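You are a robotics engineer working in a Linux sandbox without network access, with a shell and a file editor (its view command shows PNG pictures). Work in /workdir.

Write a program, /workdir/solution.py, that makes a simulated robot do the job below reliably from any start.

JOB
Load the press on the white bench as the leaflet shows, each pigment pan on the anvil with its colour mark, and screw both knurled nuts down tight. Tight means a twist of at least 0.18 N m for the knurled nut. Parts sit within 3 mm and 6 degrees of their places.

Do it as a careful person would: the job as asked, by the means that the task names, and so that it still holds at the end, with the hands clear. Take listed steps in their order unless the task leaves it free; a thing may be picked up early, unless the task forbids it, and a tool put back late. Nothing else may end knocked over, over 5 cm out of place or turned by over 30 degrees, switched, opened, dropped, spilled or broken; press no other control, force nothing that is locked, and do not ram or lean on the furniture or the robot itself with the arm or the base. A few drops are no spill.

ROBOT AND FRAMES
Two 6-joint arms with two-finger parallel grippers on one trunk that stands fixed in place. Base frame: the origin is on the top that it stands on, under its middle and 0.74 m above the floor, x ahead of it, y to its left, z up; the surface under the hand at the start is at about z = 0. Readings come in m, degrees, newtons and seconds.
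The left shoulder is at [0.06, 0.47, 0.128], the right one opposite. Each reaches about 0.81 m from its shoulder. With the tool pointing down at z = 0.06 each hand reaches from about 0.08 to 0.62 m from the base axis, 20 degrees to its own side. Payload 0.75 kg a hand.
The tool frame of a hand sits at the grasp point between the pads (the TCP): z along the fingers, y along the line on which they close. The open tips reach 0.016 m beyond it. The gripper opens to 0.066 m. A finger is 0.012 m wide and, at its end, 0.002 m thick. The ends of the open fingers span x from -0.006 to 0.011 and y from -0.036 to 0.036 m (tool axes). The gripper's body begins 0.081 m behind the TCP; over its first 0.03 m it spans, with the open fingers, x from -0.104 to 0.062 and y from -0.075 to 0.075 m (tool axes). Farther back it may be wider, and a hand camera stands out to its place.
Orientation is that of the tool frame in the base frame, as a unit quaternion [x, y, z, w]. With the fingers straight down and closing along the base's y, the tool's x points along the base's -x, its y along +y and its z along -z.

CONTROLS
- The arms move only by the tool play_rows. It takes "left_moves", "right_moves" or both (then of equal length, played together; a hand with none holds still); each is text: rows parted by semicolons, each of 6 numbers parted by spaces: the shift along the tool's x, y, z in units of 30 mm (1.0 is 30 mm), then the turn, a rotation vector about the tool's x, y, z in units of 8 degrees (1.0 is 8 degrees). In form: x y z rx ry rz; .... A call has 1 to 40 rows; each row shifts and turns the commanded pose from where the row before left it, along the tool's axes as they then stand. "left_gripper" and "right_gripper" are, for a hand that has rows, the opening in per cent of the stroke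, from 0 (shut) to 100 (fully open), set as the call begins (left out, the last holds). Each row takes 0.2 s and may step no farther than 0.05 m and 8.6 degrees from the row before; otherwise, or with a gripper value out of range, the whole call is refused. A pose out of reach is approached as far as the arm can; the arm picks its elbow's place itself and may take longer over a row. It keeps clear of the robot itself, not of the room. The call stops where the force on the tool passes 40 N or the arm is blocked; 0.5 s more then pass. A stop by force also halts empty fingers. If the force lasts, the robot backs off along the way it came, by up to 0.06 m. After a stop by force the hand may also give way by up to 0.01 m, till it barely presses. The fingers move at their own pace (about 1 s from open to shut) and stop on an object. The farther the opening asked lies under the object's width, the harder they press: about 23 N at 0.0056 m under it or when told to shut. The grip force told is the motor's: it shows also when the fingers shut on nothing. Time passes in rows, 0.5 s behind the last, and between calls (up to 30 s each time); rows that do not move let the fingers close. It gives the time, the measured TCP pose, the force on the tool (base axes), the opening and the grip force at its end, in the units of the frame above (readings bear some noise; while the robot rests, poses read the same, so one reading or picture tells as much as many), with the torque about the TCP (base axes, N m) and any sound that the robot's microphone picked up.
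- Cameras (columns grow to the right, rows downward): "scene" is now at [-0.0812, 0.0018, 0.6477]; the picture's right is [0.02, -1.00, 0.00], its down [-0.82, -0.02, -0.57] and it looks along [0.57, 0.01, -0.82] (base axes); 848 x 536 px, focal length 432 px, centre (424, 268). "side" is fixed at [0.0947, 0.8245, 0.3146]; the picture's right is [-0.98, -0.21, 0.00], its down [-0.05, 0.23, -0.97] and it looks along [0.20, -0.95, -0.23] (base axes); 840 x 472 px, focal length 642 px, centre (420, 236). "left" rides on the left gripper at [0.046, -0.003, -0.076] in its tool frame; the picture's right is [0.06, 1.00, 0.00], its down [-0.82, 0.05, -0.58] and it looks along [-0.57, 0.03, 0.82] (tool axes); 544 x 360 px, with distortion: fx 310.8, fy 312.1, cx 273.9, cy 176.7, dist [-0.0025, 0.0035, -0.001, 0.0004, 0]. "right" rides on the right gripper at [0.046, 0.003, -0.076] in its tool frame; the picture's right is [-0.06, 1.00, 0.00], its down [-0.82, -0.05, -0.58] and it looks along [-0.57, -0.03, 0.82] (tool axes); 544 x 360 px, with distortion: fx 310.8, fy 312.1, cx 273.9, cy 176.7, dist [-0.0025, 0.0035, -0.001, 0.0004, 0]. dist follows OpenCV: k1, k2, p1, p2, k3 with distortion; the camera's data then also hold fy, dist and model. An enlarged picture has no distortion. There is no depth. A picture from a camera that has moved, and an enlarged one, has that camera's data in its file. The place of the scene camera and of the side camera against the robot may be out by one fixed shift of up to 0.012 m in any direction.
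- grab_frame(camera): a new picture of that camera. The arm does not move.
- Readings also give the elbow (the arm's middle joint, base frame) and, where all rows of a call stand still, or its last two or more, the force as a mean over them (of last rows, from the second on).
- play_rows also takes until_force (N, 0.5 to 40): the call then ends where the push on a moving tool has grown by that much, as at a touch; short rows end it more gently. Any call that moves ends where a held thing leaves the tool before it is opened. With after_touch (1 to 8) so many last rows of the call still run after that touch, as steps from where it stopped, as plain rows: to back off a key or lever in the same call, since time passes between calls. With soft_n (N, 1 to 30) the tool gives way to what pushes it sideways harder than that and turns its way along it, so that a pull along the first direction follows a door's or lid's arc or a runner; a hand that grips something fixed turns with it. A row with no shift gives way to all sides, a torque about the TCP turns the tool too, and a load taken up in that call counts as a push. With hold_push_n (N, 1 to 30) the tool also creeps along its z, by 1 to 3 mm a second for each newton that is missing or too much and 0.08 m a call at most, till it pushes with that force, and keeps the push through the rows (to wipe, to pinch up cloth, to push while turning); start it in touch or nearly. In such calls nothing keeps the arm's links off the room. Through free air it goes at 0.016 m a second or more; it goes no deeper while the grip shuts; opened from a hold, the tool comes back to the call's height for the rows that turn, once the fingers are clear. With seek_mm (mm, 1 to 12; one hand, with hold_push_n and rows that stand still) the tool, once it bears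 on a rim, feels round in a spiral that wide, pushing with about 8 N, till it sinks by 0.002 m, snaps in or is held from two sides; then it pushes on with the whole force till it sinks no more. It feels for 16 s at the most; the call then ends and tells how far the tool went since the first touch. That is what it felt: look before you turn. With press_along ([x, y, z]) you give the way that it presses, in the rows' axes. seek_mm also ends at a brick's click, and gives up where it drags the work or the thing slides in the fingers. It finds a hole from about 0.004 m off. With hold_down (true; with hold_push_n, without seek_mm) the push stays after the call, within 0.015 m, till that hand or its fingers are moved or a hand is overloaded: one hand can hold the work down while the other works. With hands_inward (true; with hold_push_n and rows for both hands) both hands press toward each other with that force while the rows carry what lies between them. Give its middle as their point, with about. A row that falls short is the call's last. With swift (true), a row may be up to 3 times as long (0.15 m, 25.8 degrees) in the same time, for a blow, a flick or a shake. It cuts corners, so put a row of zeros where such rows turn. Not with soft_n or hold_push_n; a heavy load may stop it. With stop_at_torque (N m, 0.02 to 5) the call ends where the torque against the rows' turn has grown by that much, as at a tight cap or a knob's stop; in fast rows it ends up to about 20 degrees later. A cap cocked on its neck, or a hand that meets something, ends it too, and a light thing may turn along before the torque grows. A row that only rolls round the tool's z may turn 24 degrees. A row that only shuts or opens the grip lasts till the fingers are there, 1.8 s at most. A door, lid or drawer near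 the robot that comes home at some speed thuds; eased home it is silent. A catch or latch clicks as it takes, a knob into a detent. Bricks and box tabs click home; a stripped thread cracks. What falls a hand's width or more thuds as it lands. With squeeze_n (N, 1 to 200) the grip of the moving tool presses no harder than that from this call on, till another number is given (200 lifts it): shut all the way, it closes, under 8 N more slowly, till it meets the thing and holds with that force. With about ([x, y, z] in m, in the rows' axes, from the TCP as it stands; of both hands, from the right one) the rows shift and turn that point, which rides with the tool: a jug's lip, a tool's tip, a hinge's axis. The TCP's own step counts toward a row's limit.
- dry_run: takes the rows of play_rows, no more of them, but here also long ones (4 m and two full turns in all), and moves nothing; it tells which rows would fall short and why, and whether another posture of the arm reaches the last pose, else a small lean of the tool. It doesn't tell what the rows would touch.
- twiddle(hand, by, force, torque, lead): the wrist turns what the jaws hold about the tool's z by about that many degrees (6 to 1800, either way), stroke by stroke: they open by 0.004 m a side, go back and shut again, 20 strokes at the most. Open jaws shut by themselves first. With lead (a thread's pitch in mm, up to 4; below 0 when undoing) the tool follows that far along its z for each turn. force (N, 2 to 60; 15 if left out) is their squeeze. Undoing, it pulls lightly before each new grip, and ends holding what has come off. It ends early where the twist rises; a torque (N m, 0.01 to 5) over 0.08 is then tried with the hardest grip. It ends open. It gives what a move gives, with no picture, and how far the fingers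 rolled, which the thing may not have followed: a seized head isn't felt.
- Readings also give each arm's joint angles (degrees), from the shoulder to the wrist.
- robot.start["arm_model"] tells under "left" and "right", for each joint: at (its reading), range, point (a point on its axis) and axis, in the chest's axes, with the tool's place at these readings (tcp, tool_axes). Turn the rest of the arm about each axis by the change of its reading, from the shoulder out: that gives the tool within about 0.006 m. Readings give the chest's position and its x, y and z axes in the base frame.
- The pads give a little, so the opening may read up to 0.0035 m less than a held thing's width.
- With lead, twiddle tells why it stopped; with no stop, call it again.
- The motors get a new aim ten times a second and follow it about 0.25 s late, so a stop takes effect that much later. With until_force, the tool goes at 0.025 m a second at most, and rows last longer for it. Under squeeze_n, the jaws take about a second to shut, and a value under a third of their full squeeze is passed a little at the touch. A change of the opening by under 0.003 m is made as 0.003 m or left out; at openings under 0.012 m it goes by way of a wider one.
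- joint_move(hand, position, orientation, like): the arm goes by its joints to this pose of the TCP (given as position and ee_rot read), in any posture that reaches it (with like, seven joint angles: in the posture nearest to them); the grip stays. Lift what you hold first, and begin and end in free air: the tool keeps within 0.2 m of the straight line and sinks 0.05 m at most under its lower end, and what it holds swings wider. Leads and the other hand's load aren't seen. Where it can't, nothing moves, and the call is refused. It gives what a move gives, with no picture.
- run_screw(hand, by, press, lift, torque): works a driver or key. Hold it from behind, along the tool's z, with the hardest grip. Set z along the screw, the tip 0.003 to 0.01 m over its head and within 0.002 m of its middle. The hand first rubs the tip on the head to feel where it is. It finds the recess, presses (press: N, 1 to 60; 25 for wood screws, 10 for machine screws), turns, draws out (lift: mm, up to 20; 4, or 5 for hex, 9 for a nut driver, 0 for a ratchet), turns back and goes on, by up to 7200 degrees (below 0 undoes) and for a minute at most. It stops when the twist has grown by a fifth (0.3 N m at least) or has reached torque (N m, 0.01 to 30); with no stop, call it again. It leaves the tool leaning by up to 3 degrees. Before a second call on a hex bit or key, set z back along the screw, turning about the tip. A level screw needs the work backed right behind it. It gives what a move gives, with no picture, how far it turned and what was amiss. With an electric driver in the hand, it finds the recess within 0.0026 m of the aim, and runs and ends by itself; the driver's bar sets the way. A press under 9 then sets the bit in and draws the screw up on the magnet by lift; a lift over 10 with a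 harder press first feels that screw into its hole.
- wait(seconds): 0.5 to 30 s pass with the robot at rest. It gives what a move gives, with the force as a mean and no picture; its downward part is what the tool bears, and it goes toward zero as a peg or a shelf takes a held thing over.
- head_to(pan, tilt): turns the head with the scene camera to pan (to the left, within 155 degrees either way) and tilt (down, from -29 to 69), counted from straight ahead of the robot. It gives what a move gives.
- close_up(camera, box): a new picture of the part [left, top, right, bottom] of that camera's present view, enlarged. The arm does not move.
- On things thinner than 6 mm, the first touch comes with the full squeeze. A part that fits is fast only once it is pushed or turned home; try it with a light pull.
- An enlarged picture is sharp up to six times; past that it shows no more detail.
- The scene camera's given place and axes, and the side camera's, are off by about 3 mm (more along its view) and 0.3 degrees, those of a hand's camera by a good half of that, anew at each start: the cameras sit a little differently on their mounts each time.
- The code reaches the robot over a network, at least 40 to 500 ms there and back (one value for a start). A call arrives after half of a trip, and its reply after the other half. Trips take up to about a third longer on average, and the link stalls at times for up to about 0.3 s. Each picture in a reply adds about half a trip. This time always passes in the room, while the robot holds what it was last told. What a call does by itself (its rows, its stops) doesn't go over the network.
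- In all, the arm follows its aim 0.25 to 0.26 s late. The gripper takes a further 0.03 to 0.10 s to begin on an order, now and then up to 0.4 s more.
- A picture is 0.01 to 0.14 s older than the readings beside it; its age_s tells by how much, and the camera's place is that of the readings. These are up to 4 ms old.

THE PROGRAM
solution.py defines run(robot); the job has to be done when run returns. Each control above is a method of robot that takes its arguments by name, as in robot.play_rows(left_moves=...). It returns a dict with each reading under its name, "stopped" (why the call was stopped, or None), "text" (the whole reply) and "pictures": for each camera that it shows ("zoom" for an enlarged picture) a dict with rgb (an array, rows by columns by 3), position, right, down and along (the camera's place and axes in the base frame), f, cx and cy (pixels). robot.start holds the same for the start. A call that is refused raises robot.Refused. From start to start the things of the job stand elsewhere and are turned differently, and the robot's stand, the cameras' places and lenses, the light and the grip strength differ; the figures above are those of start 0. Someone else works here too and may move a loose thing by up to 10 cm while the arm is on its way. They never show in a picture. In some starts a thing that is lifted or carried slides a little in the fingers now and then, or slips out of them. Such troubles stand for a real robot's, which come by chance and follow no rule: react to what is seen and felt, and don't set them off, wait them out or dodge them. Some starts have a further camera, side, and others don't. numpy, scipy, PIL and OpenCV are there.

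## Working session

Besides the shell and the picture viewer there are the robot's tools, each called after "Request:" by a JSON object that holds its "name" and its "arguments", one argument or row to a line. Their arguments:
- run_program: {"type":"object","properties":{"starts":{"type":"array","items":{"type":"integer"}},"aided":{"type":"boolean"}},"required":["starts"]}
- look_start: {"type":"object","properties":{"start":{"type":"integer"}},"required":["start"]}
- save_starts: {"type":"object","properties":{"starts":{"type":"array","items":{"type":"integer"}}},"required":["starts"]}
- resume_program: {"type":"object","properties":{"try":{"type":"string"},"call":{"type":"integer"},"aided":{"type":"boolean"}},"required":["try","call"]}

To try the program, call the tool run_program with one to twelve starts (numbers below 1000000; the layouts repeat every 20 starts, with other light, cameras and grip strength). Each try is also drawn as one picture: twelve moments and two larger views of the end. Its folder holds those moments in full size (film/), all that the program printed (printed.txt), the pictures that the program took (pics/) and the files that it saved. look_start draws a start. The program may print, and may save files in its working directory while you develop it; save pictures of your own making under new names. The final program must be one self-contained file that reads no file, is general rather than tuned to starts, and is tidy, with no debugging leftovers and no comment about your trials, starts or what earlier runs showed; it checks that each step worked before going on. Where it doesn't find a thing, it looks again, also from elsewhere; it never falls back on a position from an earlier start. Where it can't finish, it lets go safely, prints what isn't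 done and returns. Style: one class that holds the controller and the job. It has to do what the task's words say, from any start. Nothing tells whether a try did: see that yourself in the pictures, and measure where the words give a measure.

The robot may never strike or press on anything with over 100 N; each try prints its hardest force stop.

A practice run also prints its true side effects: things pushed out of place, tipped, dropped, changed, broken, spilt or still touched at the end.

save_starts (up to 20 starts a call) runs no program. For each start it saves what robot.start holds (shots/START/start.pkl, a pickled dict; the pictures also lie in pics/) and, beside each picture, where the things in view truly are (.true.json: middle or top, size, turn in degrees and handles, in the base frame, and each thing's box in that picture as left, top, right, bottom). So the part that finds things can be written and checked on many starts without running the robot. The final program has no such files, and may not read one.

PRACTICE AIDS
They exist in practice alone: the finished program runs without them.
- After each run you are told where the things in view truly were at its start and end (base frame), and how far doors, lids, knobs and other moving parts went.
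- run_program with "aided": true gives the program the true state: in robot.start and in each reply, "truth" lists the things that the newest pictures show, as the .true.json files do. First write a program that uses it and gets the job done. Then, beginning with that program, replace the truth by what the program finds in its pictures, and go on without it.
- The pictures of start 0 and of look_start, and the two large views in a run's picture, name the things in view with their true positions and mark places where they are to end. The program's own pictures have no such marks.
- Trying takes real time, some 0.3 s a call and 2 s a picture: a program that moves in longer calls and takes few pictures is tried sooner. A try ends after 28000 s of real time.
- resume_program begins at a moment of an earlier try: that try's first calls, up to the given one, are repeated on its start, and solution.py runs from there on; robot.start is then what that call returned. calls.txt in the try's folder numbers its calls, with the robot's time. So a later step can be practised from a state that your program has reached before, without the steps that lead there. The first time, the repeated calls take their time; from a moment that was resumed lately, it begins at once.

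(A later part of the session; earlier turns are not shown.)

Request:
{"name": "run_program", "arguments": {
  "starts": [56,57,58,59,60,61,62,63,64,65,66,67]
}}

```text
start 56: the program ran to its end; ended at 1970 s after 928 calls; force stops 0; side effects: none; picture: runs/058_start56/film.png
truly, at the start (base frame, m): three pan press middle [0.353, -0.076, 0.046], turned -7.0 degrees; pan of loose green pigment middle [0.261, 0.138, 0.015], turned -91.0 degrees; die collar middle [0.344, 0.281, 0.015], turned -91.0 degrees; pressing tile middle [0.424, 0.279, 0.014], turned -91.0 degrees; brass plunger middle [0.254, -0.261, 0.021], turned -84.0 degrees; pan of loose purple pigment middle [0.264, 0.282, 0.015], turned -91.0 degrees; die collar middle [0.343, 0.209, 0.015], turned -91.0 degrees; pressing tile middle [0.423, 0.207, 0.014], turned -91.0 degrees; brass plunger middle [0.261, -0.321, 0.021], turned -84.0 degrees; pan of loose orange pigment middle [0.263, 0.21, 0.015], turned -91.0 degrees; die collar middle [0.341, 0.137, 0.015], turned -91.0 degrees; pressing tile middle [0.421, 0.135, 0.014], turned -91.0 degrees; brass plunger middle [0.267, -0.38, 0.021], turned -84.0 degrees; guide plate middle [0.401, -0.375, 0.022], turned 94.0 degrees; pressure bar middle [0.445, -0.301, 0.018], turned -84.0 degrees; knurled nut middle [0.309, -0.275, 0.012], turned -84.0 degrees
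truly, at the end (base frame, m): three pan press middle [0.354, -0.075, 0.046], turned -7.0 degrees; pan of loose green pigment middle [0.306, -0.071, 0.024], turned -12.0 degrees; die collar middle [0.402, -0.081, 0.025], turned 107.0 degrees; pressing tile middle [0.402, -0.082, 0.029], turned 111.0 degrees; brass plunger middle [0.307, -0.07, 0.049], turned -106.0 degrees; pan of loose purple pigment middle [0.354, -0.074, 0.024], turned -97.0 degrees; die collar middle [0.354, -0.075, 0.025], turned -67.0 degrees; pressing tile middle [0.355, -0.074, 0.029], turned -128.0 degrees; brass plunger middle [0.354, -0.076, 0.049], turned -136.0 degrees; pan of loose orange pigment middle [0.401, -0.081, 0.024], turned 170.0 degrees; die collar middle [0.306, -0.071, 0.025], turned -59.0 degrees; pressing tile middle [0.307, -0.072, 0.029], turned -99.0 degrees; brass plunger middle [0.402, -0.08, 0.049], turned -123.0 degrees; guide plate middle [0.354, -0.075, 0.057], turned -7.0 degrees; pressure bar middle [0.353, -0.076, 0.071], turned 173.0 degrees; knurled nut middle [0.268, -0.065, 0.083], turned -99.0 degrees
The press is loaded and both nuts are tight.

start 57: the program ran to its end; ended at 2059 s after 930 calls; force stops 0; side effects: none; picture: runs/058_start57/film.png
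truly, at the start (base frame, m): three pan press middle [0.382, 0.028, 0.046], turned 25.0 degrees; pan of loose green pigment middle [0.262, 0.22, 0.015], turned -80.0 degrees; die collar middle [0.316, 0.376, 0.015], turned -80.0 degrees; pressing tile middle [0.395, 0.389, 0.014], turned -80.0 degrees; brass plunger middle [0.262, -0.195, 0.021], turned -92.0 degrees; pan of loose purple pigment middle [0.237, 0.362, 0.015], turned -80.0 degrees; die collar middle [0.328, 0.305, 0.015], turned -80.0 degrees; pressing tile middle [0.407, 0.318, 0.014], turned -80.0 degrees; brass plunger middle [0.26, -0.255, 0.021], turned -92.0 degrees; pan of loose orange pigment middle [0.249, 0.291, 0.015], turned -80.0 degrees; die collar middle [0.341, 0.234, 0.015], turned -80.0 degrees; pressing tile middle [0.419, 0.247, 0.014], turned -80.0 degrees; brass plunger middle [0.258, -0.315, 0.021], turned -92.0 degrees; guide plate middle [0.377, -0.259, 0.022], turned -92.0 degrees; pressure bar middle [0.445, -0.262, 0.018], turned -92.0 degrees; knurled nut middle [0.314, -0.217, 0.012], turned -92.0 degrees
truly, at the end (base frame, m): three pan press middle [0.382, 0.029, 0.046], turned 25.0 degrees; pan of loose green pigment middle [0.338, 0.009, 0.024], turned 164.0 degrees; die collar middle [0.425, 0.049, 0.025], turned -21.0 degrees; pressing tile middle [0.425, 0.049, 0.029], turned -68.0 degrees; brass plunger middle [0.339, 0.008, 0.049], turned -127.0 degrees; pan of loose purple pigment middle [0.382, 0.029, 0.024], turned -55.0 degrees; die collar middle [0.382, 0.028, 0.025], turned -21.0 degrees; pressing tile middle [0.381, 0.028, 0.029], turned -115.0 degrees; brass plunger middle [0.383, 0.029, 0.049], turned -97.0 degrees; pan of loose orange pigment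 middle [0.425, 0.049, 0.024], turned -55.0 degrees; die collar middle [0.339, 0.008, 0.025], turned -175.0 degrees; pressing tile middle [0.338, 0.009, 0.029], turned -25.0 degrees; brass plunger middle [0.426, 0.049, 0.049], turned -68.0 degrees; guide plate middle [0.383, 0.029, 0.057], turned -154.0 degrees; pressure bar middle [0.383, 0.029, 0.071], turned -155.0 degrees; knurled nut middle [0.305, -0.008, 0.083], turned -107.0 degrees
The press is loaded and both nuts are tight.

start 58: the program ran to its end; ended at 1766 s after 813 calls; force stops 0; side effects: none; picture: runs/058_start58/film.png
truly, at the start (base frame, m): three pan press middle [0.266, -0.073, 0.046], turned -163.0 degrees; pan of loose green pigment middle [0.215, 0.18, 0.015], turned -91.0 degrees; die collar middle [0.297, 0.323, 0.015], turned -91.0 degrees; pressing tile middle [0.377, 0.321, 0.014], turned -91.0 degrees; brass plunger middle [0.212, -0.24, 0.021], turned -90.0 degrees; pan of loose purple pigment middle [0.218, 0.324, 0.015], turned -91.0 degrees; die collar middle [0.296, 0.251, 0.015], turned -91.0 degrees; pressing tile middle [0.376, 0.249, 0.014], turned -91.0 degrees; brass plunger middle [0.212, -0.3, 0.021], turned -90.0 degrees; pan of loose orange pigment middle [0.216, 0.252, 0.015], turned -91.0 degrees; die collar middle [0.295, 0.179, 0.015], turned -91.0 degrees; pressing tile middle [0.375, 0.177, 0.014], turned -91.0 degrees; brass plunger middle [0.212, -0.36, 0.021], turned -90.0 degrees; guide plate middle [0.329, -0.3, 0.022], turned -90.0 degrees; pressure bar middle [0.397, -0.3, 0.018], turned -90.0 degrees; knurled nut middle [0.265, -0.26, 0.012], turned -90.0 degrees
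truly, at the end (base frame, m): three pan press middle [0.266, -0.073, 0.046], turned -163.0 degrees; pan of loose green pigment middle [0.312, -0.059, 0.024], turned -58.0 degrees; die collar middle [0.22, -0.087, 0.025], turned 167.0 degrees; pressing tile middle [0.221, -0.087, 0.029], turned 64.0 degrees; brass plunger middle [0.313, -0.059, 0.049], turned -133.0 degrees; pan of loose purple pigment middle [0.267, -0.072, 0.024], turned -118.0 degrees; die collar middle [0.267, -0.073, 0.025], turned -59.0 degrees; pressing tile middle [0.267, -0.072, 0.029], turned -118.0 degrees; brass plunger middle [0.267, -0.074, 0.049], turned -150.0 degrees; pan of loose orange pigment middle [0.219, -0.088, 0.024], turned -155.0 degrees; die collar middle [0.312, -0.059, 0.025], turned -59.0 degrees; pressing tile middle [0.312, -0.059, 0.029], turned -74.0 degrees; brass plunger middle [0.221, -0.087, 0.049], turned -104.0 degrees; guide plate middle [0.267, -0.074, 0.057], turned -163.0 degrees; pressure bar middle [0.265, -0.073, 0.071], turned -163.0 degrees; knurled nut middle [0.348, -0.048, 0.083], turned -98.0 degrees
The press is loaded and both nuts are tight.

start 59: the program ran to its end; ended at 1980 s after 873 calls; force stops 0; side effects: none; picture: runs/058_start59/film.png
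truly, at the start (base frame, m): three pan press middle [0.326, 0.013, 0.046], turned 151.0 degrees; pan of loose green pigment middle [0.261, 0.211, 0.015], turned -94.0 degrees; die collar middle [0.352, 0.349, 0.015], turned -94.0 degrees; pressing tile middle [0.431, 0.343, 0.014], turned -94.0 degrees; brass plunger middle [0.262, -0.24, 0.021], turned -90.0 degrees; pan of loose purple pigment middle [0.272, 0.355, 0.015], turned -94.0 degrees; die collar middle [0.346, 0.277, 0.015], turned -94.0 degrees; pressing tile middle [0.426, 0.272, 0.014], turned -94.0 degrees; brass plunger middle [0.262, -0.3, 0.021], turned -90.0 degrees; pan of loose orange pigment middle [0.267, 0.283, 0.015], turned -94.0 degrees; die collar middle [0.341, 0.205, 0.015], turned -94.0 degrees; pressing tile middle [0.421, 0.2, 0.014], turned -94.0 degrees; brass plunger middle [0.262, -0.36, 0.021], turned -90.0 degrees; guide plate middle [0.392, -0.191, 0.022], turned -86.0 degrees; pressure bar middle [0.447, -0.3, 0.018], turned -90.0 degrees; knurled nut middle [0.315, -0.26, 0.012], turned -90.0 degrees
truly, at the end (base frame, m): three pan press middle [0.326, 0.012, 0.046], turned 150.0 degrees; pan of loose green pigment middle [0.367, -0.011, 0.024], turned -79.0 degrees; die collar middle [0.284, 0.037, 0.025], turned -93.0 degrees; pressing tile middle [0.284, 0.036, 0.029], turned -110.0 degrees; brass plunger middle [0.368, -0.012, 0.049], turned -120.0 degrees; pan of loose purple pigment middle [0.325, 0.013, 0.024], turned -80.0 degrees; die collar middle [0.326, 0.013, 0.025], turned -64.0 degrees; pressing tile middle [0.326, 0.012, 0.029], turned -108.0 degrees; brass plunger middle [0.326, 0.013, 0.049], turned -91.0 degrees; pan of loose orange pigment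 middle [0.284, 0.036, 0.024], turned -79.0 degrees; die collar middle [0.368, -0.011, 0.025], turned -62.0 degrees; pressing tile middle [0.368, -0.011, 0.029], turned -92.0 degrees; brass plunger middle [0.285, 0.037, 0.049], turned -1.0 degrees; guide plate middle [0.326, 0.013, 0.057], turned 150.0 degrees; pressure bar middle [0.325, 0.013, 0.071], turned 150.0 degrees; knurled nut middle [0.401, -0.03, 0.083], turned -101.0 degrees
The press is loaded and both nuts are tight.

start 60: the program ran to its end; ended at 2048 s after 785 calls; force stops 0; side effects: none; picture: runs/058_start60/film.png
truly, at the start (base frame, m): three pan press middle [0.297, -0.035, 0.046], turned 151.0 degrees; pan of loose green pigment middle [0.248, 0.177, 0.015], turned -97.0 degrees; die collar middle [0.345, 0.31, 0.015], turned -97.0 degrees; pressing tile middle [0.424, 0.3, 0.014], turned -97.0 degrees; brass plunger middle [0.27, -0.265, 0.021], turned -89.0 degrees; pan of loose purple pigment middle [0.265, 0.32, 0.015], turned -97.0 degrees; die collar middle [0.336, 0.238, 0.015], turned -97.0 degrees; pressing tile middle [0.415, 0.229, 0.014], turned -97.0 degrees; brass plunger middle [0.272, -0.325, 0.021], turned -89.0 degrees; pan of loose orange pigment middle [0.257, 0.248, 0.015], turned -97.0 degrees; die collar middle [0.327, 0.167, 0.015], turned -97.0 degrees; pressing tile middle [0.407, 0.157, 0.014], turned -97.0 degrees; brass plunger middle [0.273, -0.385, 0.021], turned -89.0 degrees; guide plate middle [0.389, -0.322, 0.022], turned -89.0 degrees; pressure bar middle [0.457, -0.321, 0.018], turned -89.0 degrees; knurled nut middle [0.324, -0.284, 0.012], turned -89.0 degrees
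truly, at the end (base frame, m): three pan press middle [0.297, -0.035, 0.046], turned 151.0 degrees; pan of loose green pigment middle [0.339, -0.058, 0.024], turned -94.0 degrees; die collar middle [0.255, -0.011, 0.025], turned -96.0 degrees; pressing tile middle [0.255, -0.012, 0.029], turned -95.0 degrees; brass plunger middle [0.339, -0.059, 0.049], turned 152.0 degrees; pan of loose purple pigment middle [0.298, -0.035, 0.024], turned -112.0 degrees; die collar middle [0.297, -0.034, 0.025], turned -77.0 degrees; pressing tile middle [0.298, -0.034, 0.029], turned -114.0 degrees; brass plunger middle [0.297, -0.035, 0.049], turned -26.0 degrees; pan of loose orange pigment middle [0.256, -0.011, 0.024], turned -81.0 degrees; die collar middle [0.339, -0.059, 0.025], turned -81.0 degrees; pressing tile middle [0.338, -0.06, 0.029], turned -111.0 degrees; brass plunger middle [0.255, -0.012, 0.049], turned 32.0 degrees; guide plate middle [0.296, -0.035, 0.057], turned -29.0 degrees; pressure bar middle [0.298, -0.035, 0.071], turned -29.0 degrees; knurled nut middle [0.372, -0.076, 0.083], turned -112.0 degrees
The press is loaded and both nuts are tight.

start 61: the program ran to its end; ended at 1981 s after 795 calls; force stops 0; side effects: none; picture: runs/058_start61/film.png
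truly, at the start (base frame, m): three pan press middle [0.287, -0.091, 0.046], turned -18.0 degrees; pan of loose green pigment middle [0.208, 0.081, 0.015], turned -82.0 degrees; die collar middle [0.269, 0.234, 0.015], turned -82.0 degrees; pressing tile middle [0.348, 0.244, 0.014], turned -82.0 degrees; brass plunger middle [0.208, -0.362, 0.021], turned -85.0 degrees; pan of loose purple pigment middle [0.19, 0.223, 0.015], turned -82.0 degrees; die collar middle [0.278, 0.162, 0.015], turned -82.0 degrees; pressing tile middle [0.358, 0.173, 0.014], turned -82.0 degrees; brass plunger middle [0.213, -0.421, 0.021], turned -85.0 degrees; pan of loose orange pigment middle [0.199, 0.152, 0.015], turned -82.0 degrees; die collar middle [0.288, 0.091, 0.015], turned -82.0 degrees; pressing tile middle [0.367, 0.102, 0.014], turned -82.0 degrees; brass plunger middle [0.218, -0.481, 0.021], turned -85.0 degrees; guide plate middle [0.33, -0.411, 0.022], turned -85.0 degrees; pressure bar middle [0.397, -0.405, 0.018], turned -85.0 degrees; knurled nut middle [0.262, -0.377, 0.012], turned -85.0 degrees
truly, at the end (base frame, m): three pan press middle [0.287, -0.091, 0.046], turned -18.0 degrees; pan of loose green pigment middle [0.242, -0.075, 0.024], turned 5.0 degrees; die collar middle [0.333, -0.106, 0.025], turned -117.0 degrees; pressing tile middle [0.334, -0.107, 0.029], turned -112.0 degrees; brass plunger middle [0.243, -0.076, 0.049], turned -119.0 degrees; pan of loose purple pigment middle [0.287, -0.091, 0.024], turned -70.0 degrees; die collar middle [0.288, -0.091, 0.025], turned -69.0 degrees; pressing tile middle [0.289, -0.091, 0.029], turned -102.0 degrees; brass plunger middle [0.289, -0.091, 0.049], turned -88.0 degrees; pan of loose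 orange pigment middle [0.333, -0.106, 0.024], turned -160.0 degrees; die collar middle [0.242, -0.076, 0.025], turned -10.0 degrees; pressing tile middle [0.242, -0.075, 0.029], turned -40.0 degrees; brass plunger middle [0.333, -0.106, 0.049], turned -118.0 degrees; guide plate middle [0.288, -0.091, 0.057], turned 162.0 degrees; pressure bar middle [0.287, -0.091, 0.071], turned 162.0 degrees; knurled nut middle [0.205, -0.065, 0.083], turned -85.0 degrees
The press is loaded and both nuts are tight.

start 62: the program ran to its end; ended at 2287 s after 876 calls; force stops 0; side effects: none; picture: runs/058_start62/film.png
truly, at the start (base frame, m): three pan press middle [0.31, 0.037, 0.046], turned -107.0 degrees; pan of loose green pigment middle [0.222, 0.251, 0.015], turned -90.0 degrees; die collar middle [0.303, 0.395, 0.015], turned -90.0 degrees; pressing tile middle [0.383, 0.395, 0.014], turned -90.0 degrees; brass plunger middle [0.215, -0.234, 0.021], turned -90.0 degrees; pan of loose purple pigment middle [0.223, 0.395, 0.015], turned -90.0 degrees; die collar middle [0.302, 0.323, 0.015], turned -90.0 degrees; pressing tile middle [0.382, 0.323, 0.014], turned -90.0 degrees; brass plunger middle [0.215, -0.294, 0.021], turned -90.0 degrees; pan of loose orange pigment middle [0.222, 0.323, 0.015], turned -90.0 degrees; die collar middle [0.302, 0.251, 0.015], turned -90.0 degrees; pressing tile middle [0.382, 0.251, 0.014], turned -90.0 degrees; brass plunger middle [0.215, -0.354, 0.021], turned -90.0 degrees; guide plate middle [0.332, -0.294, 0.022], turned -90.0 degrees; pressure bar middle [0.4, -0.294, 0.018], turned -90.0 degrees; knurled nut middle [0.268, -0.254, 0.012], turned -90.0 degrees
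truly, at the end (base frame, m): three pan press middle [0.31, 0.037, 0.046], turned -107.0 degrees; pan of loose green pigment middle [0.324, 0.083, 0.024], turned -155.0 degrees; die collar middle [0.297, -0.01, 0.025], turned 177.0 degrees; pressing tile middle [0.296, -0.01, 0.029], turned 173.0 degrees; brass plunger middle [0.325, 0.082, 0.049], turned -78.0 degrees; pan of loose purple pigment middle [0.31, 0.036, 0.024], turned -152.0 degrees; die collar middle [0.311, 0.036, 0.025], turned -138.0 degrees; pressing tile middle [0.312, 0.036, 0.029], turned -138.0 degrees; brass plunger middle [0.31, 0.036, 0.049], turned -78.0 degrees; pan of loose orange pigment middle [0.297, -0.01, 0.024], turned -168.0 degrees; die collar middle [0.324, 0.083, 0.025], turned -139.0 degrees; pressing tile middle [0.324, 0.083, 0.029], turned -155.0 degrees; brass plunger middle [0.297, -0.009, 0.049], turned -48.0 degrees; guide plate middle [0.31, 0.037, 0.057], turned -107.0 degrees; pressure bar middle [0.309, 0.036, 0.071], turned -107.0 degrees; knurled nut middle [0.336, 0.119, 0.083], turned -33.0 degrees
The press is loaded and both nuts are tight.

start 63: the program ran to its end; ended at 1296 s after 604 calls; force stops 0; side effects: none; picture: runs/058_start63/film.png
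truly, at the start (base frame, m): three pan press middle [0.279, 0.058, 0.046], turned -147.0 degrees; pan of loose green pigment middle [0.212, 0.257, 0.015], turned -97.0 degrees; die collar middle [0.308, 0.391, 0.015], turned -97.0 degrees; pressing tile middle [0.387, 0.382, 0.014], turned -97.0 degrees; brass plunger middle [0.221, -0.198, 0.021], turned -93.0 degrees; pan of loose purple pigment middle [0.228, 0.4, 0.015], turned -97.0 degrees; die collar middle [0.299, 0.32, 0.015], turned -97.0 degrees; pressing tile middle [0.379, 0.31, 0.014], turned -97.0 degrees; brass plunger middle [0.218, -0.258, 0.021], turned -93.0 degrees; pan of loose orange pigment middle [0.22, 0.329, 0.015], turned -97.0 degrees; die collar middle [0.291, 0.248, 0.015], turned -97.0 degrees; pressing tile middle [0.371, 0.239, 0.014], turned -97.0 degrees; brass plunger middle [0.215, -0.318, 0.021], turned -93.0 degrees; guide plate middle [0.335, -0.264, 0.022], turned -93.0 degrees; pressure bar middle [0.403, -0.268, 0.018], turned -93.0 degrees; knurled nut middle [0.273, -0.221, 0.012], turned -93.0 degrees
truly, at the end (base frame, m): three pan press middle [0.279, 0.058, 0.046], turned -147.0 degrees; pan of loose green pigment middle [0.319, 0.084, 0.024], turned -19.0 degrees; die collar middle [0.239, 0.032, 0.025], turned 133.0 degrees; pressing tile middle [0.239, 0.033, 0.029], turned 132.0 degrees; brass plunger middle [0.319, 0.085, 0.049], turned -90.0 degrees; pan of loose purple pigment middle [0.279, 0.057, 0.024], turned 163.0 degrees; die collar middle [0.279, 0.058, 0.025], turned 177.0 degrees; pressing tile middle [0.279, 0.058, 0.029], turned -121.0 degrees; brass plunger middle [0.28, 0.058, 0.049], turned -90.0 degrees; pan of loose orange pigment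 middle [0.238, 0.032, 0.024], turned 162.0 degrees; die collar middle [0.319, 0.084, 0.025], turned 12.0 degrees; pressing tile middle [0.32, 0.085, 0.029], turned -15.0 degrees; brass plunger middle [0.24, 0.033, 0.049], turned -90.0 degrees; guide plate middle [0.28, 0.059, 0.057], turned -147.0 degrees; pressure bar middle [0.279, 0.058, 0.071], turned -147.0 degrees; knurled nut middle [0.057, -0.104, 0.008], turned -66.0 degrees
Not finished (the knurled nut is not in sight). Still to do: knurled nut, tightening, knurled nut, tightening, tightening

start 64: the program ran to its end; ended at 1861 s after 773 calls; force stops 0; side effects: none; picture: runs/058_start64/film.png
truly, at the start (base frame, m): three pan press middle [0.22, -0.041, 0.046], turned 144.0 degrees; pan of loose green pigment middle [0.269, 0.169, 0.015], turned -92.0 degrees; die collar middle [0.354, 0.31, 0.015], turned -92.0 degrees; pressing tile middle [0.434, 0.308, 0.014], turned -92.0 degrees; brass plunger middle [0.262, -0.247, 0.021], turned -92.0 degrees; pan of loose purple pigment middle [0.274, 0.313, 0.015], turned -92.0 degrees; die collar middle [0.351, 0.238, 0.015], turned -92.0 degrees; pressing tile middle [0.431, 0.236, 0.014], turned -92.0 degrees; brass plunger middle [0.259, -0.307, 0.021], turned -92.0 degrees; pan of loose orange pigment middle [0.271, 0.241, 0.015], turned -92.0 degrees; die collar middle [0.349, 0.166, 0.015], turned -92.0 degrees; pressing tile middle [0.429, 0.164, 0.014], turned -92.0 degrees; brass plunger middle [0.257, -0.367, 0.021], turned -92.0 degrees; guide plate middle [0.376, -0.312, 0.022], turned -92.0 degrees; pressure bar middle [0.444, -0.315, 0.018], turned -92.0 degrees; knurled nut middle [0.314, -0.269, 0.012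], turned -92.0 degrees
truly, at the end (base frame, m): three pan press middle [0.22, -0.04, 0.046], turned 144.0 degrees; pan of loose green pigment middle [0.259, -0.069, 0.024], turned -82.0 degrees; die collar middle [0.182, -0.011, 0.025], turned -99.0 degrees; pressing tile middle [0.182, -0.012, 0.029], turned -96.0 degrees; brass plunger middle [0.259, -0.069, 0.049], turned -8.0 degrees; pan of loose purple pigment middle [0.22, -0.04, 0.024], turned -98.0 degrees; die collar middle [0.22, -0.04, 0.025], turned -68.0 degrees; pressing tile middle [0.22, -0.041, 0.029], turned -112.0 degrees; brass plunger middle [0.221, -0.039, 0.049], turned -38.0 degrees; pan of loose orange pigment middle [0.182, -0.011, 0.024], turned -83.0 degrees; die collar middle [0.259, -0.069, 0.025], turned -67.0 degrees; pressing tile middle [0.259, -0.07, 0.029], turned -111.0 degrees; brass plunger middle [0.182, -0.012, 0.049], turned 37.0 degrees; guide plate middle [0.221, -0.04, 0.057], turned -36.0 degrees; pressure bar middle [0.22, -0.041, 0.071], turned -36.0 degrees; knurled nut middle [0.29, -0.091, 0.083], turned -108.0 degrees
The press is loaded and both nuts are tight.

start 65: the program ran to its end; ended at 1897 s after 835 calls; force stops 0; side effects: none; picture: runs/058_start65/film.png
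truly, at the start (base frame, m): three pan press middle [0.22, 0.0, 0.046], turned -17.0 degrees; pan of loose green pigment middle [0.266, 0.186, 0.015], turned -88.0 degrees; die collar middle [0.342, 0.332, 0.015], turned -88.0 degrees; pressing tile middle [0.422, 0.335, 0.014], turned -88.0 degrees; brass plunger middle [0.262, -0.19, 0.021], turned -90.0 degrees; pan of loose purple pigment middle [0.262, 0.33, 0.015], turned -88.0 degrees; die collar middle [0.344, 0.26, 0.015], turned -88.0 degrees; pressing tile middle [0.424, 0.263, 0.014], turned -88.0 degrees; brass plunger middle [0.262, -0.25, 0.021], turned -90.0 degrees; pan of loose orange pigment middle [0.264, 0.258, 0.015], turned -88.0 degrees; die collar middle [0.346, 0.188, 0.015], turned -88.0 degrees; pressing tile middle [0.426, 0.191, 0.014], turned -88.0 degrees; brass plunger middle [0.262, -0.31, 0.021], turned -90.0 degrees; guide plate middle [0.379, -0.25, 0.022], turned -90.0 degrees; pressure bar middle [0.447, -0.25, 0.018], turned -90.0 degrees; knurled nut middle [0.315, -0.21, 0.012], turned -90.0 degrees
truly, at the end (base frame, m): three pan press middle [0.221, 0.001, 0.046], turned -17.0 degrees; pan of loose green pigment middle [0.174, 0.016, 0.024], turned 121.0 degrees; die collar middle [0.266, -0.013, 0.025], turned -75.0 degrees; pressing tile middle [0.266, -0.013, 0.029], turned -97.0 degrees; brass plunger middle [0.175, 0.015, 0.049], turned 12.0 degrees; pan of loose purple pigment middle [0.221, 0.001, 0.024], turned -75.0 degrees; die collar middle [0.221, 0.001, 0.025], turned -45.0 degrees; pressing tile middle [0.222, 0.001, 0.029], turned -91.0 degrees; brass plunger middle [0.221, 0.001, 0.049], turned -137.0 degrees; pan of loose orange pigment middle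 [0.265, -0.013, 0.024], turned -75.0 degrees; die collar middle [0.174, 0.016, 0.025], turned -46.0 degrees; pressing tile middle [0.174, 0.016, 0.029], turned -62.0 degrees; brass plunger middle [0.267, -0.014, 0.049], turned -138.0 degrees; guide plate middle [0.221, 0.001, 0.057], turned 163.0 degrees; pressure bar middle [0.22, 0.002, 0.071], turned 163.0 degrees; knurled nut middle [0.138, 0.026, 0.083], turned -159.0 degrees
The press is loaded and both nuts are tight.

start 66: the program ran to its end; ended at 1640 s after 767 calls; force stops 0; side effects: none; picture: runs/058_start66/film.png
truly, at the start (base frame, m): three pan press middle [0.24, -0.006, 0.046], turned -162.0 degrees; pan of loose green pigment middle [0.263, 0.164, 0.015], turned -82.0 degrees; die collar middle [0.323, 0.318, 0.015], turned -82.0 degrees; pressing tile middle [0.402, 0.329, 0.014], turned -82.0 degrees; brass plunger middle [0.265, -0.248, 0.021], turned -94.0 degrees; pan of loose purple pigment middle [0.243, 0.307, 0.015], turned -82.0 degrees; die collar middle [0.333, 0.247, 0.015], turned -82.0 degrees; pressing tile middle [0.412, 0.258, 0.014], turned -82.0 degrees; brass plunger middle [0.261, -0.307, 0.021], turned -94.0 degrees; pan of loose orange pigment middle [0.253, 0.235, 0.015], turned -82.0 degrees; die collar middle [0.343, 0.175, 0.015], turned -82.0 degrees; pressing tile middle [0.422, 0.186, 0.014], turned -82.0 degrees; brass plunger middle [0.257, -0.367, 0.021], turned -94.0 degrees; guide plate middle [0.378, -0.315, 0.022], turned -94.0 degrees; pressure bar middle [0.446, -0.319, 0.018], turned -94.0 degrees; knurled nut middle [0.316, -0.271, 0.012], turned -94.0 degrees
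truly, at the end (base frame, m): three pan press middle [0.24, -0.006, 0.046], turned -163.0 degrees; pan of loose green pigment middle [0.286, 0.009, 0.024], turned -19.0 degrees; die collar middle [0.194, -0.021, 0.025], turned 146.0 degrees; pressing tile middle [0.194, -0.021, 0.029], turned 147.0 degrees; brass plunger middle [0.286, 0.008, 0.049], turned -137.0 degrees; pan of loose purple pigment middle [0.239, -0.006, 0.024], turned -64.0 degrees; die collar middle [0.239, -0.006, 0.025], turned -4.0 degrees; pressing tile middle [0.239, -0.006, 0.029], turned -110.0 degrees; brass plunger middle [0.24, -0.006, 0.049], turned -122.0 degrees; pan of loose orange pigment middle [0.194, -0.021, 0.024], turned 146.0 degrees; die collar middle [0.286, 0.009, 0.025], turned -4.0 degrees; pressing tile middle [0.286, 0.009, 0.029], turned -19.0 degrees; brass plunger middle [0.195, -0.021, 0.049], turned -93.0 degrees; guide plate middle [0.24, -0.006, 0.057], turned -162.0 degrees; pressure bar middle [0.239, -0.006, 0.071], turned -162.0 degrees; knurled nut middle [0.322, 0.02, 0.083], turned -103.0 degrees
The press is loaded and both nuts are tight.

start 67: the program ran to its end; ended at 2796 s after 1060 calls; force stops 0; side effects: none; picture: runs/058_start67/film.png
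truly, at the start (base frame, m): three pan press middle [0.337, 0.082, 0.046], turned 126.0 degrees; pan of loose green pigment middle [0.279, 0.285, 0.015], turned -88.0 degrees; die collar middle [0.353, 0.432, 0.015], turned -88.0 degrees; pressing tile middle [0.433, 0.435, 0.014], turned -88.0 degrees; brass plunger middle [0.264, -0.155, 0.021], turned -87.0 degrees; pan of loose purple pigment middle [0.273, 0.428, 0.015], turned -88.0 degrees; die collar middle [0.356, 0.36, 0.015], turned -88.0 degrees; pressing tile middle [0.436, 0.363, 0.014], turned -88.0 degrees; brass plunger middle [0.267, -0.215, 0.021], turned -87.0 degrees; pan of loose orange pigment middle [0.276, 0.357, 0.015], turned -88.0 degrees; die collar middle [0.359, 0.288, 0.015], turned -88.0 degrees; pressing tile middle [0.439, 0.291, 0.014], turned -88.0 degrees; brass plunger middle [0.271, -0.275, 0.021], turned -87.0 degrees; guide plate middle [0.384, -0.208, 0.022], turned -87.0 degrees; pressure bar middle [0.452, -0.204, 0.018], turned -87.0 degrees; knurled nut middle [0.318, -0.172, 0.012], turned -87.0 degrees
truly, at the end (base frame, m): three pan press middle [0.335, 0.081, 0.046], turned 125.0 degrees; pan of loose green pigment middle [0.363, 0.042, 0.024], turned -101.0 degrees; die collar middle [0.309, 0.121, 0.025], turned -137.0 degrees; pressing tile middle [0.31, 0.121, 0.029], turned -143.0 degrees; brass plunger middle [0.363, 0.042, 0.049], turned -143.0 degrees; pan of loose purple pigment middle [0.336, 0.081, 0.024], turned -144.0 degrees; die collar middle [0.335, 0.081, 0.025], turned -84.0 degrees; pressing tile middle [0.336, 0.081, 0.029], turned -134.0 degrees; brass plunger middle [0.335, 0.08, 0.049], turned -100.0 degrees; pan of loose orange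 pigment middle [0.308, 0.12, 0.024], turned -165.0 degrees; die collar middle [0.363, 0.041, 0.025], turned -84.0 degrees; pressing tile middle [0.363, 0.041, 0.029], turned -120.0 degrees; brass plunger middle [0.308, 0.12, 0.049], turned -113.0 degrees; guide plate middle [0.336, 0.081, 0.057], turned -55.0 degrees; pressure bar middle [0.336, 0.081, 0.071], turned -55.0 degrees; knurled nut middle [0.384, 0.011, 0.083], turned -125.0 degrees
The press is loaded and both nuts are tight.
```

```bash
cd /workdir/dev; for d in ../runs/058_*; do echo "== ${d##*_}"; grep -h "SETBACK\|NOTE lies\|NOTE found\|NOTE no\|SEATED.*False" $d/log.txt | cut -c1-120 | head -14; done
```

```text
== start56
263/562 SETBACK the tile has slipped out of the fingers
270/569 NOTE found [('tile', [237, -27, 10], 0)]
274/582 NOTE lies tile [240. -28.   5.] tilt 0 on press [-121.   37.] True 
== start57
178/389 SETBACK the collar is not in sight
185/398 NOTE found [('collar', [291, 321, 4], 0)]
189/418 NOTE lies collar [291. 320.   4.] tilt 0 on press [ 43. 302.] True 
== start58
339/714 SETBACK the plunger has slipped out of the fingers
346/721 NOTE found [('plunger', [208, -300, 4], 0)]
350/740 NOTE lies plunger [ 208. -300.    3.] tilt 0 on press [123. 196.] True 
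== start59
== start60
287/712 SETBACK the plunger is not in sight
294/722 NOTE found [('plunger', [318, -223, 4], 0)]
298/742 NOTE lies plunger [ 317. -222.    5.] tilt 0 on press [-106.  155.] True 
== start61
== start62
== start63
490/957 SETBACK the knurled nut is not in sight
497/969 NOTE found [('nut', [368, 60, 21], 105)]
500/985 NOTE lies nut [369.  72.  47.] tilt 105 on press [-84.  32.] False 
500/985 NOTE no plan
500/985 SETBACK the knurled nut lies where no hand can take it to its place
507/1002 NOTE found [('nut', [268, -4, 21], 106)]
510/1018 SETBACK the knurled nut is not in sight
517/1028 NOTE found [('nut', [230, 43, 17], 95)]
520/1044 SETBACK the knurled nut is not in sight
527/1054 NOTE found [('nut', [271, 67, 15], 101)]
530/1068 NOTE lies nut [272.  70.  15.] tilt 93 on press [ -0. -20.] False 
530/1068 NOTE no plan
530/1068 SETBACK the knurled nut lies where no hand can take it to its place
537/1086 NOTE found [('nut', [370, 59, 21], 105)]
== start64
== start65
474/987 SETBACK the knurled nut is not in sight
481/995 NOTE found [('nut', [257, -176, 4], 0)]
485/1013 NOTE lies nut [ 257. -175.    3.] tilt 0 on press [  95. -151.] True 
== start66
== start67
92/247 SETBACK the pan has slipped out of the fingers
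99/254 NOTE found [('pan', [302, 314, 13], 0)]
103/266 NOTE lies pan [308. 318.   0.] tilt 0 on press [ 215. -114.] True UPTURNED
145/377 SETBACK the right hand is held up
155/405 SETBACK the right hand is held up
184/499 SETBACK the pan had to be turned over
191/511 NOTE found [('pan', [172, -11, 13], 0)]
195/528 NOTE lies pan [177. -12.   5.] tilt 0 on press [ 19. 182.] True 
```

```bash
cd /workdir/dev; R=../runs/058_start63; python3 sm.py $R 478 491 "see nut|SEAT|held|settle|lower|pl |set_grip" | cut -c1-150 | tail -22; cat t10.py | head -12; sed -n 490,500p $R/calls.txt | cut -c1-110
```

```text
478/931 pl [132.4 -69.3 22.4] F [-0.1 -3.3 18.4] w27.7
478/931 lower -> 11.1
479/932 pl [132.5 -69.2 22.3] F [0.8 -1.2 9.8] w27.7
479/932 set_grip 39.5
480/934 pl [131.2 -70.2 19.1] F [0.3 2.6 4.4] w39.5
482/936 see nut ok 0.76/95/2 [-2.3 -0.3 3.4 -1.3 -0.2 -0.] sd [4.6 4.6 2. 0.9 0.8 2.1]
485/950 see nut ok 0.70/96/3 [-3.2 5.7 -2.1 2.3 -0.7 -0.1] sd [4.4 4.4 2.2 0.9 0.9 2.3]
485/950 see nut NO 0.46/83/71 [-46.2 52.7 38.8 21.6 -1.5 -2.1] sd [3.4 2.8 4.3 0.9 0.9 3.1]
485/950 settle 1.5 2.0
488/957 see nut NO 0.04/96/15z [0.6 1.1 4.8 -1.3 2.1 -0.] sd [1.2 0.9 1.9 0.9 0.9 2.3]
489/957 see nut NO 0.08/96/5 [0.6 1.2 1.6 -2.6 2.2 -0.1] sd [1.2 0.9 1.9 0.9 0.9 2.3]
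489/957 see nut NO 0.13/96/17 [24.5 3.3 2.9 -0.8 -0.5 0.] sd [6.3 6.3 3.1 1.1 1.1 3.9]
490/957 see nut NO 0.09/64/11z [18.3 -6.1 0.9 0.9 -0.2 0.] sd [6.1 6.1 2.7 0.9 0.9 3.8]
from rp import *
run=sys.argv[1]; P=pictures(run)
ims=[]
for n in map(int,sys.argv[2:]):
    if n in P:
        print(n,P[n]); im=load(P[n])['rgb']; sc=640/im.shape[1]; im=cv2.resize(im,None,fx=sc,fy=sc,interpolation=cv2.INTER_AREA); cv2.putText(im,str(n),(3,14),0,0.5,(255,0,0),1); ims.append(im)
tile(ims,2,'/tmp/m.png')
490 958.2 s close_up
491 960.3 s play_rows
492 967.5 s play_rows
493 968.6 s head_to
494 968.8 s grab_frame
495 969.0 s close_up
496 969.2 s close_up
497 969.4 s close_up
498 984.9 s play_rows
499 985.0 s grab_frame
500 986.0 s close_up
```

```bash
cd /workdir/dev; R=../runs/058_start63; python3 t10.py $R 485 489 494 496 499 500 >/dev/null; python3 sm.py $R 484 489 "ap|mv" | cut -c1-150;  python3 sm.py $R 498 500 "see" | cut -c1-150
```

```text
484/950 mv 28 z81.1 miss [2.1 -0.6 2.1 -0.5 0.8 0.3] bias [0. 0. 0. 0. 0. 0.] F [0. -1.6 5.] w39.9 post [56. 74. -9.]
486/955 ap z38.6 miss [-1.3 -1.8 2.5 -0.5 0.7 0.] bias [0. 0. 0. 0. 0. 0.] F [0.5 -0.8 4.2] w39.9 post [58. 68. -10.]
487/957 ap z38.6 miss [-1.3 -0.1 -0.1 0. 0.1 0.] bias [-1. -1.5 2.3 -0.5 0.6 0.] F [0.9 -1. 5.] w39.9 post [58. 68. -11.]
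499/985 see nut ok 0.51/76/6 [-28.7 -6.4 3.7 0.4 -1.6 -0.3] sd [12.6 11.4 10.3 3.7 9. 8.7]
499/985 see press ok 0.77/111/5 [0.8 0.4 -1.2 0.3 0.7 0.2] sd [1.8 1.9 1.3 0.4 0.4 0.5]
500/985 see nut ok 0.47/95/1z [-4.5 -0.1 -0. -0.2 1.6 0.2] sd [5.3 2. 2. 2.5 3.6 8.1]
```

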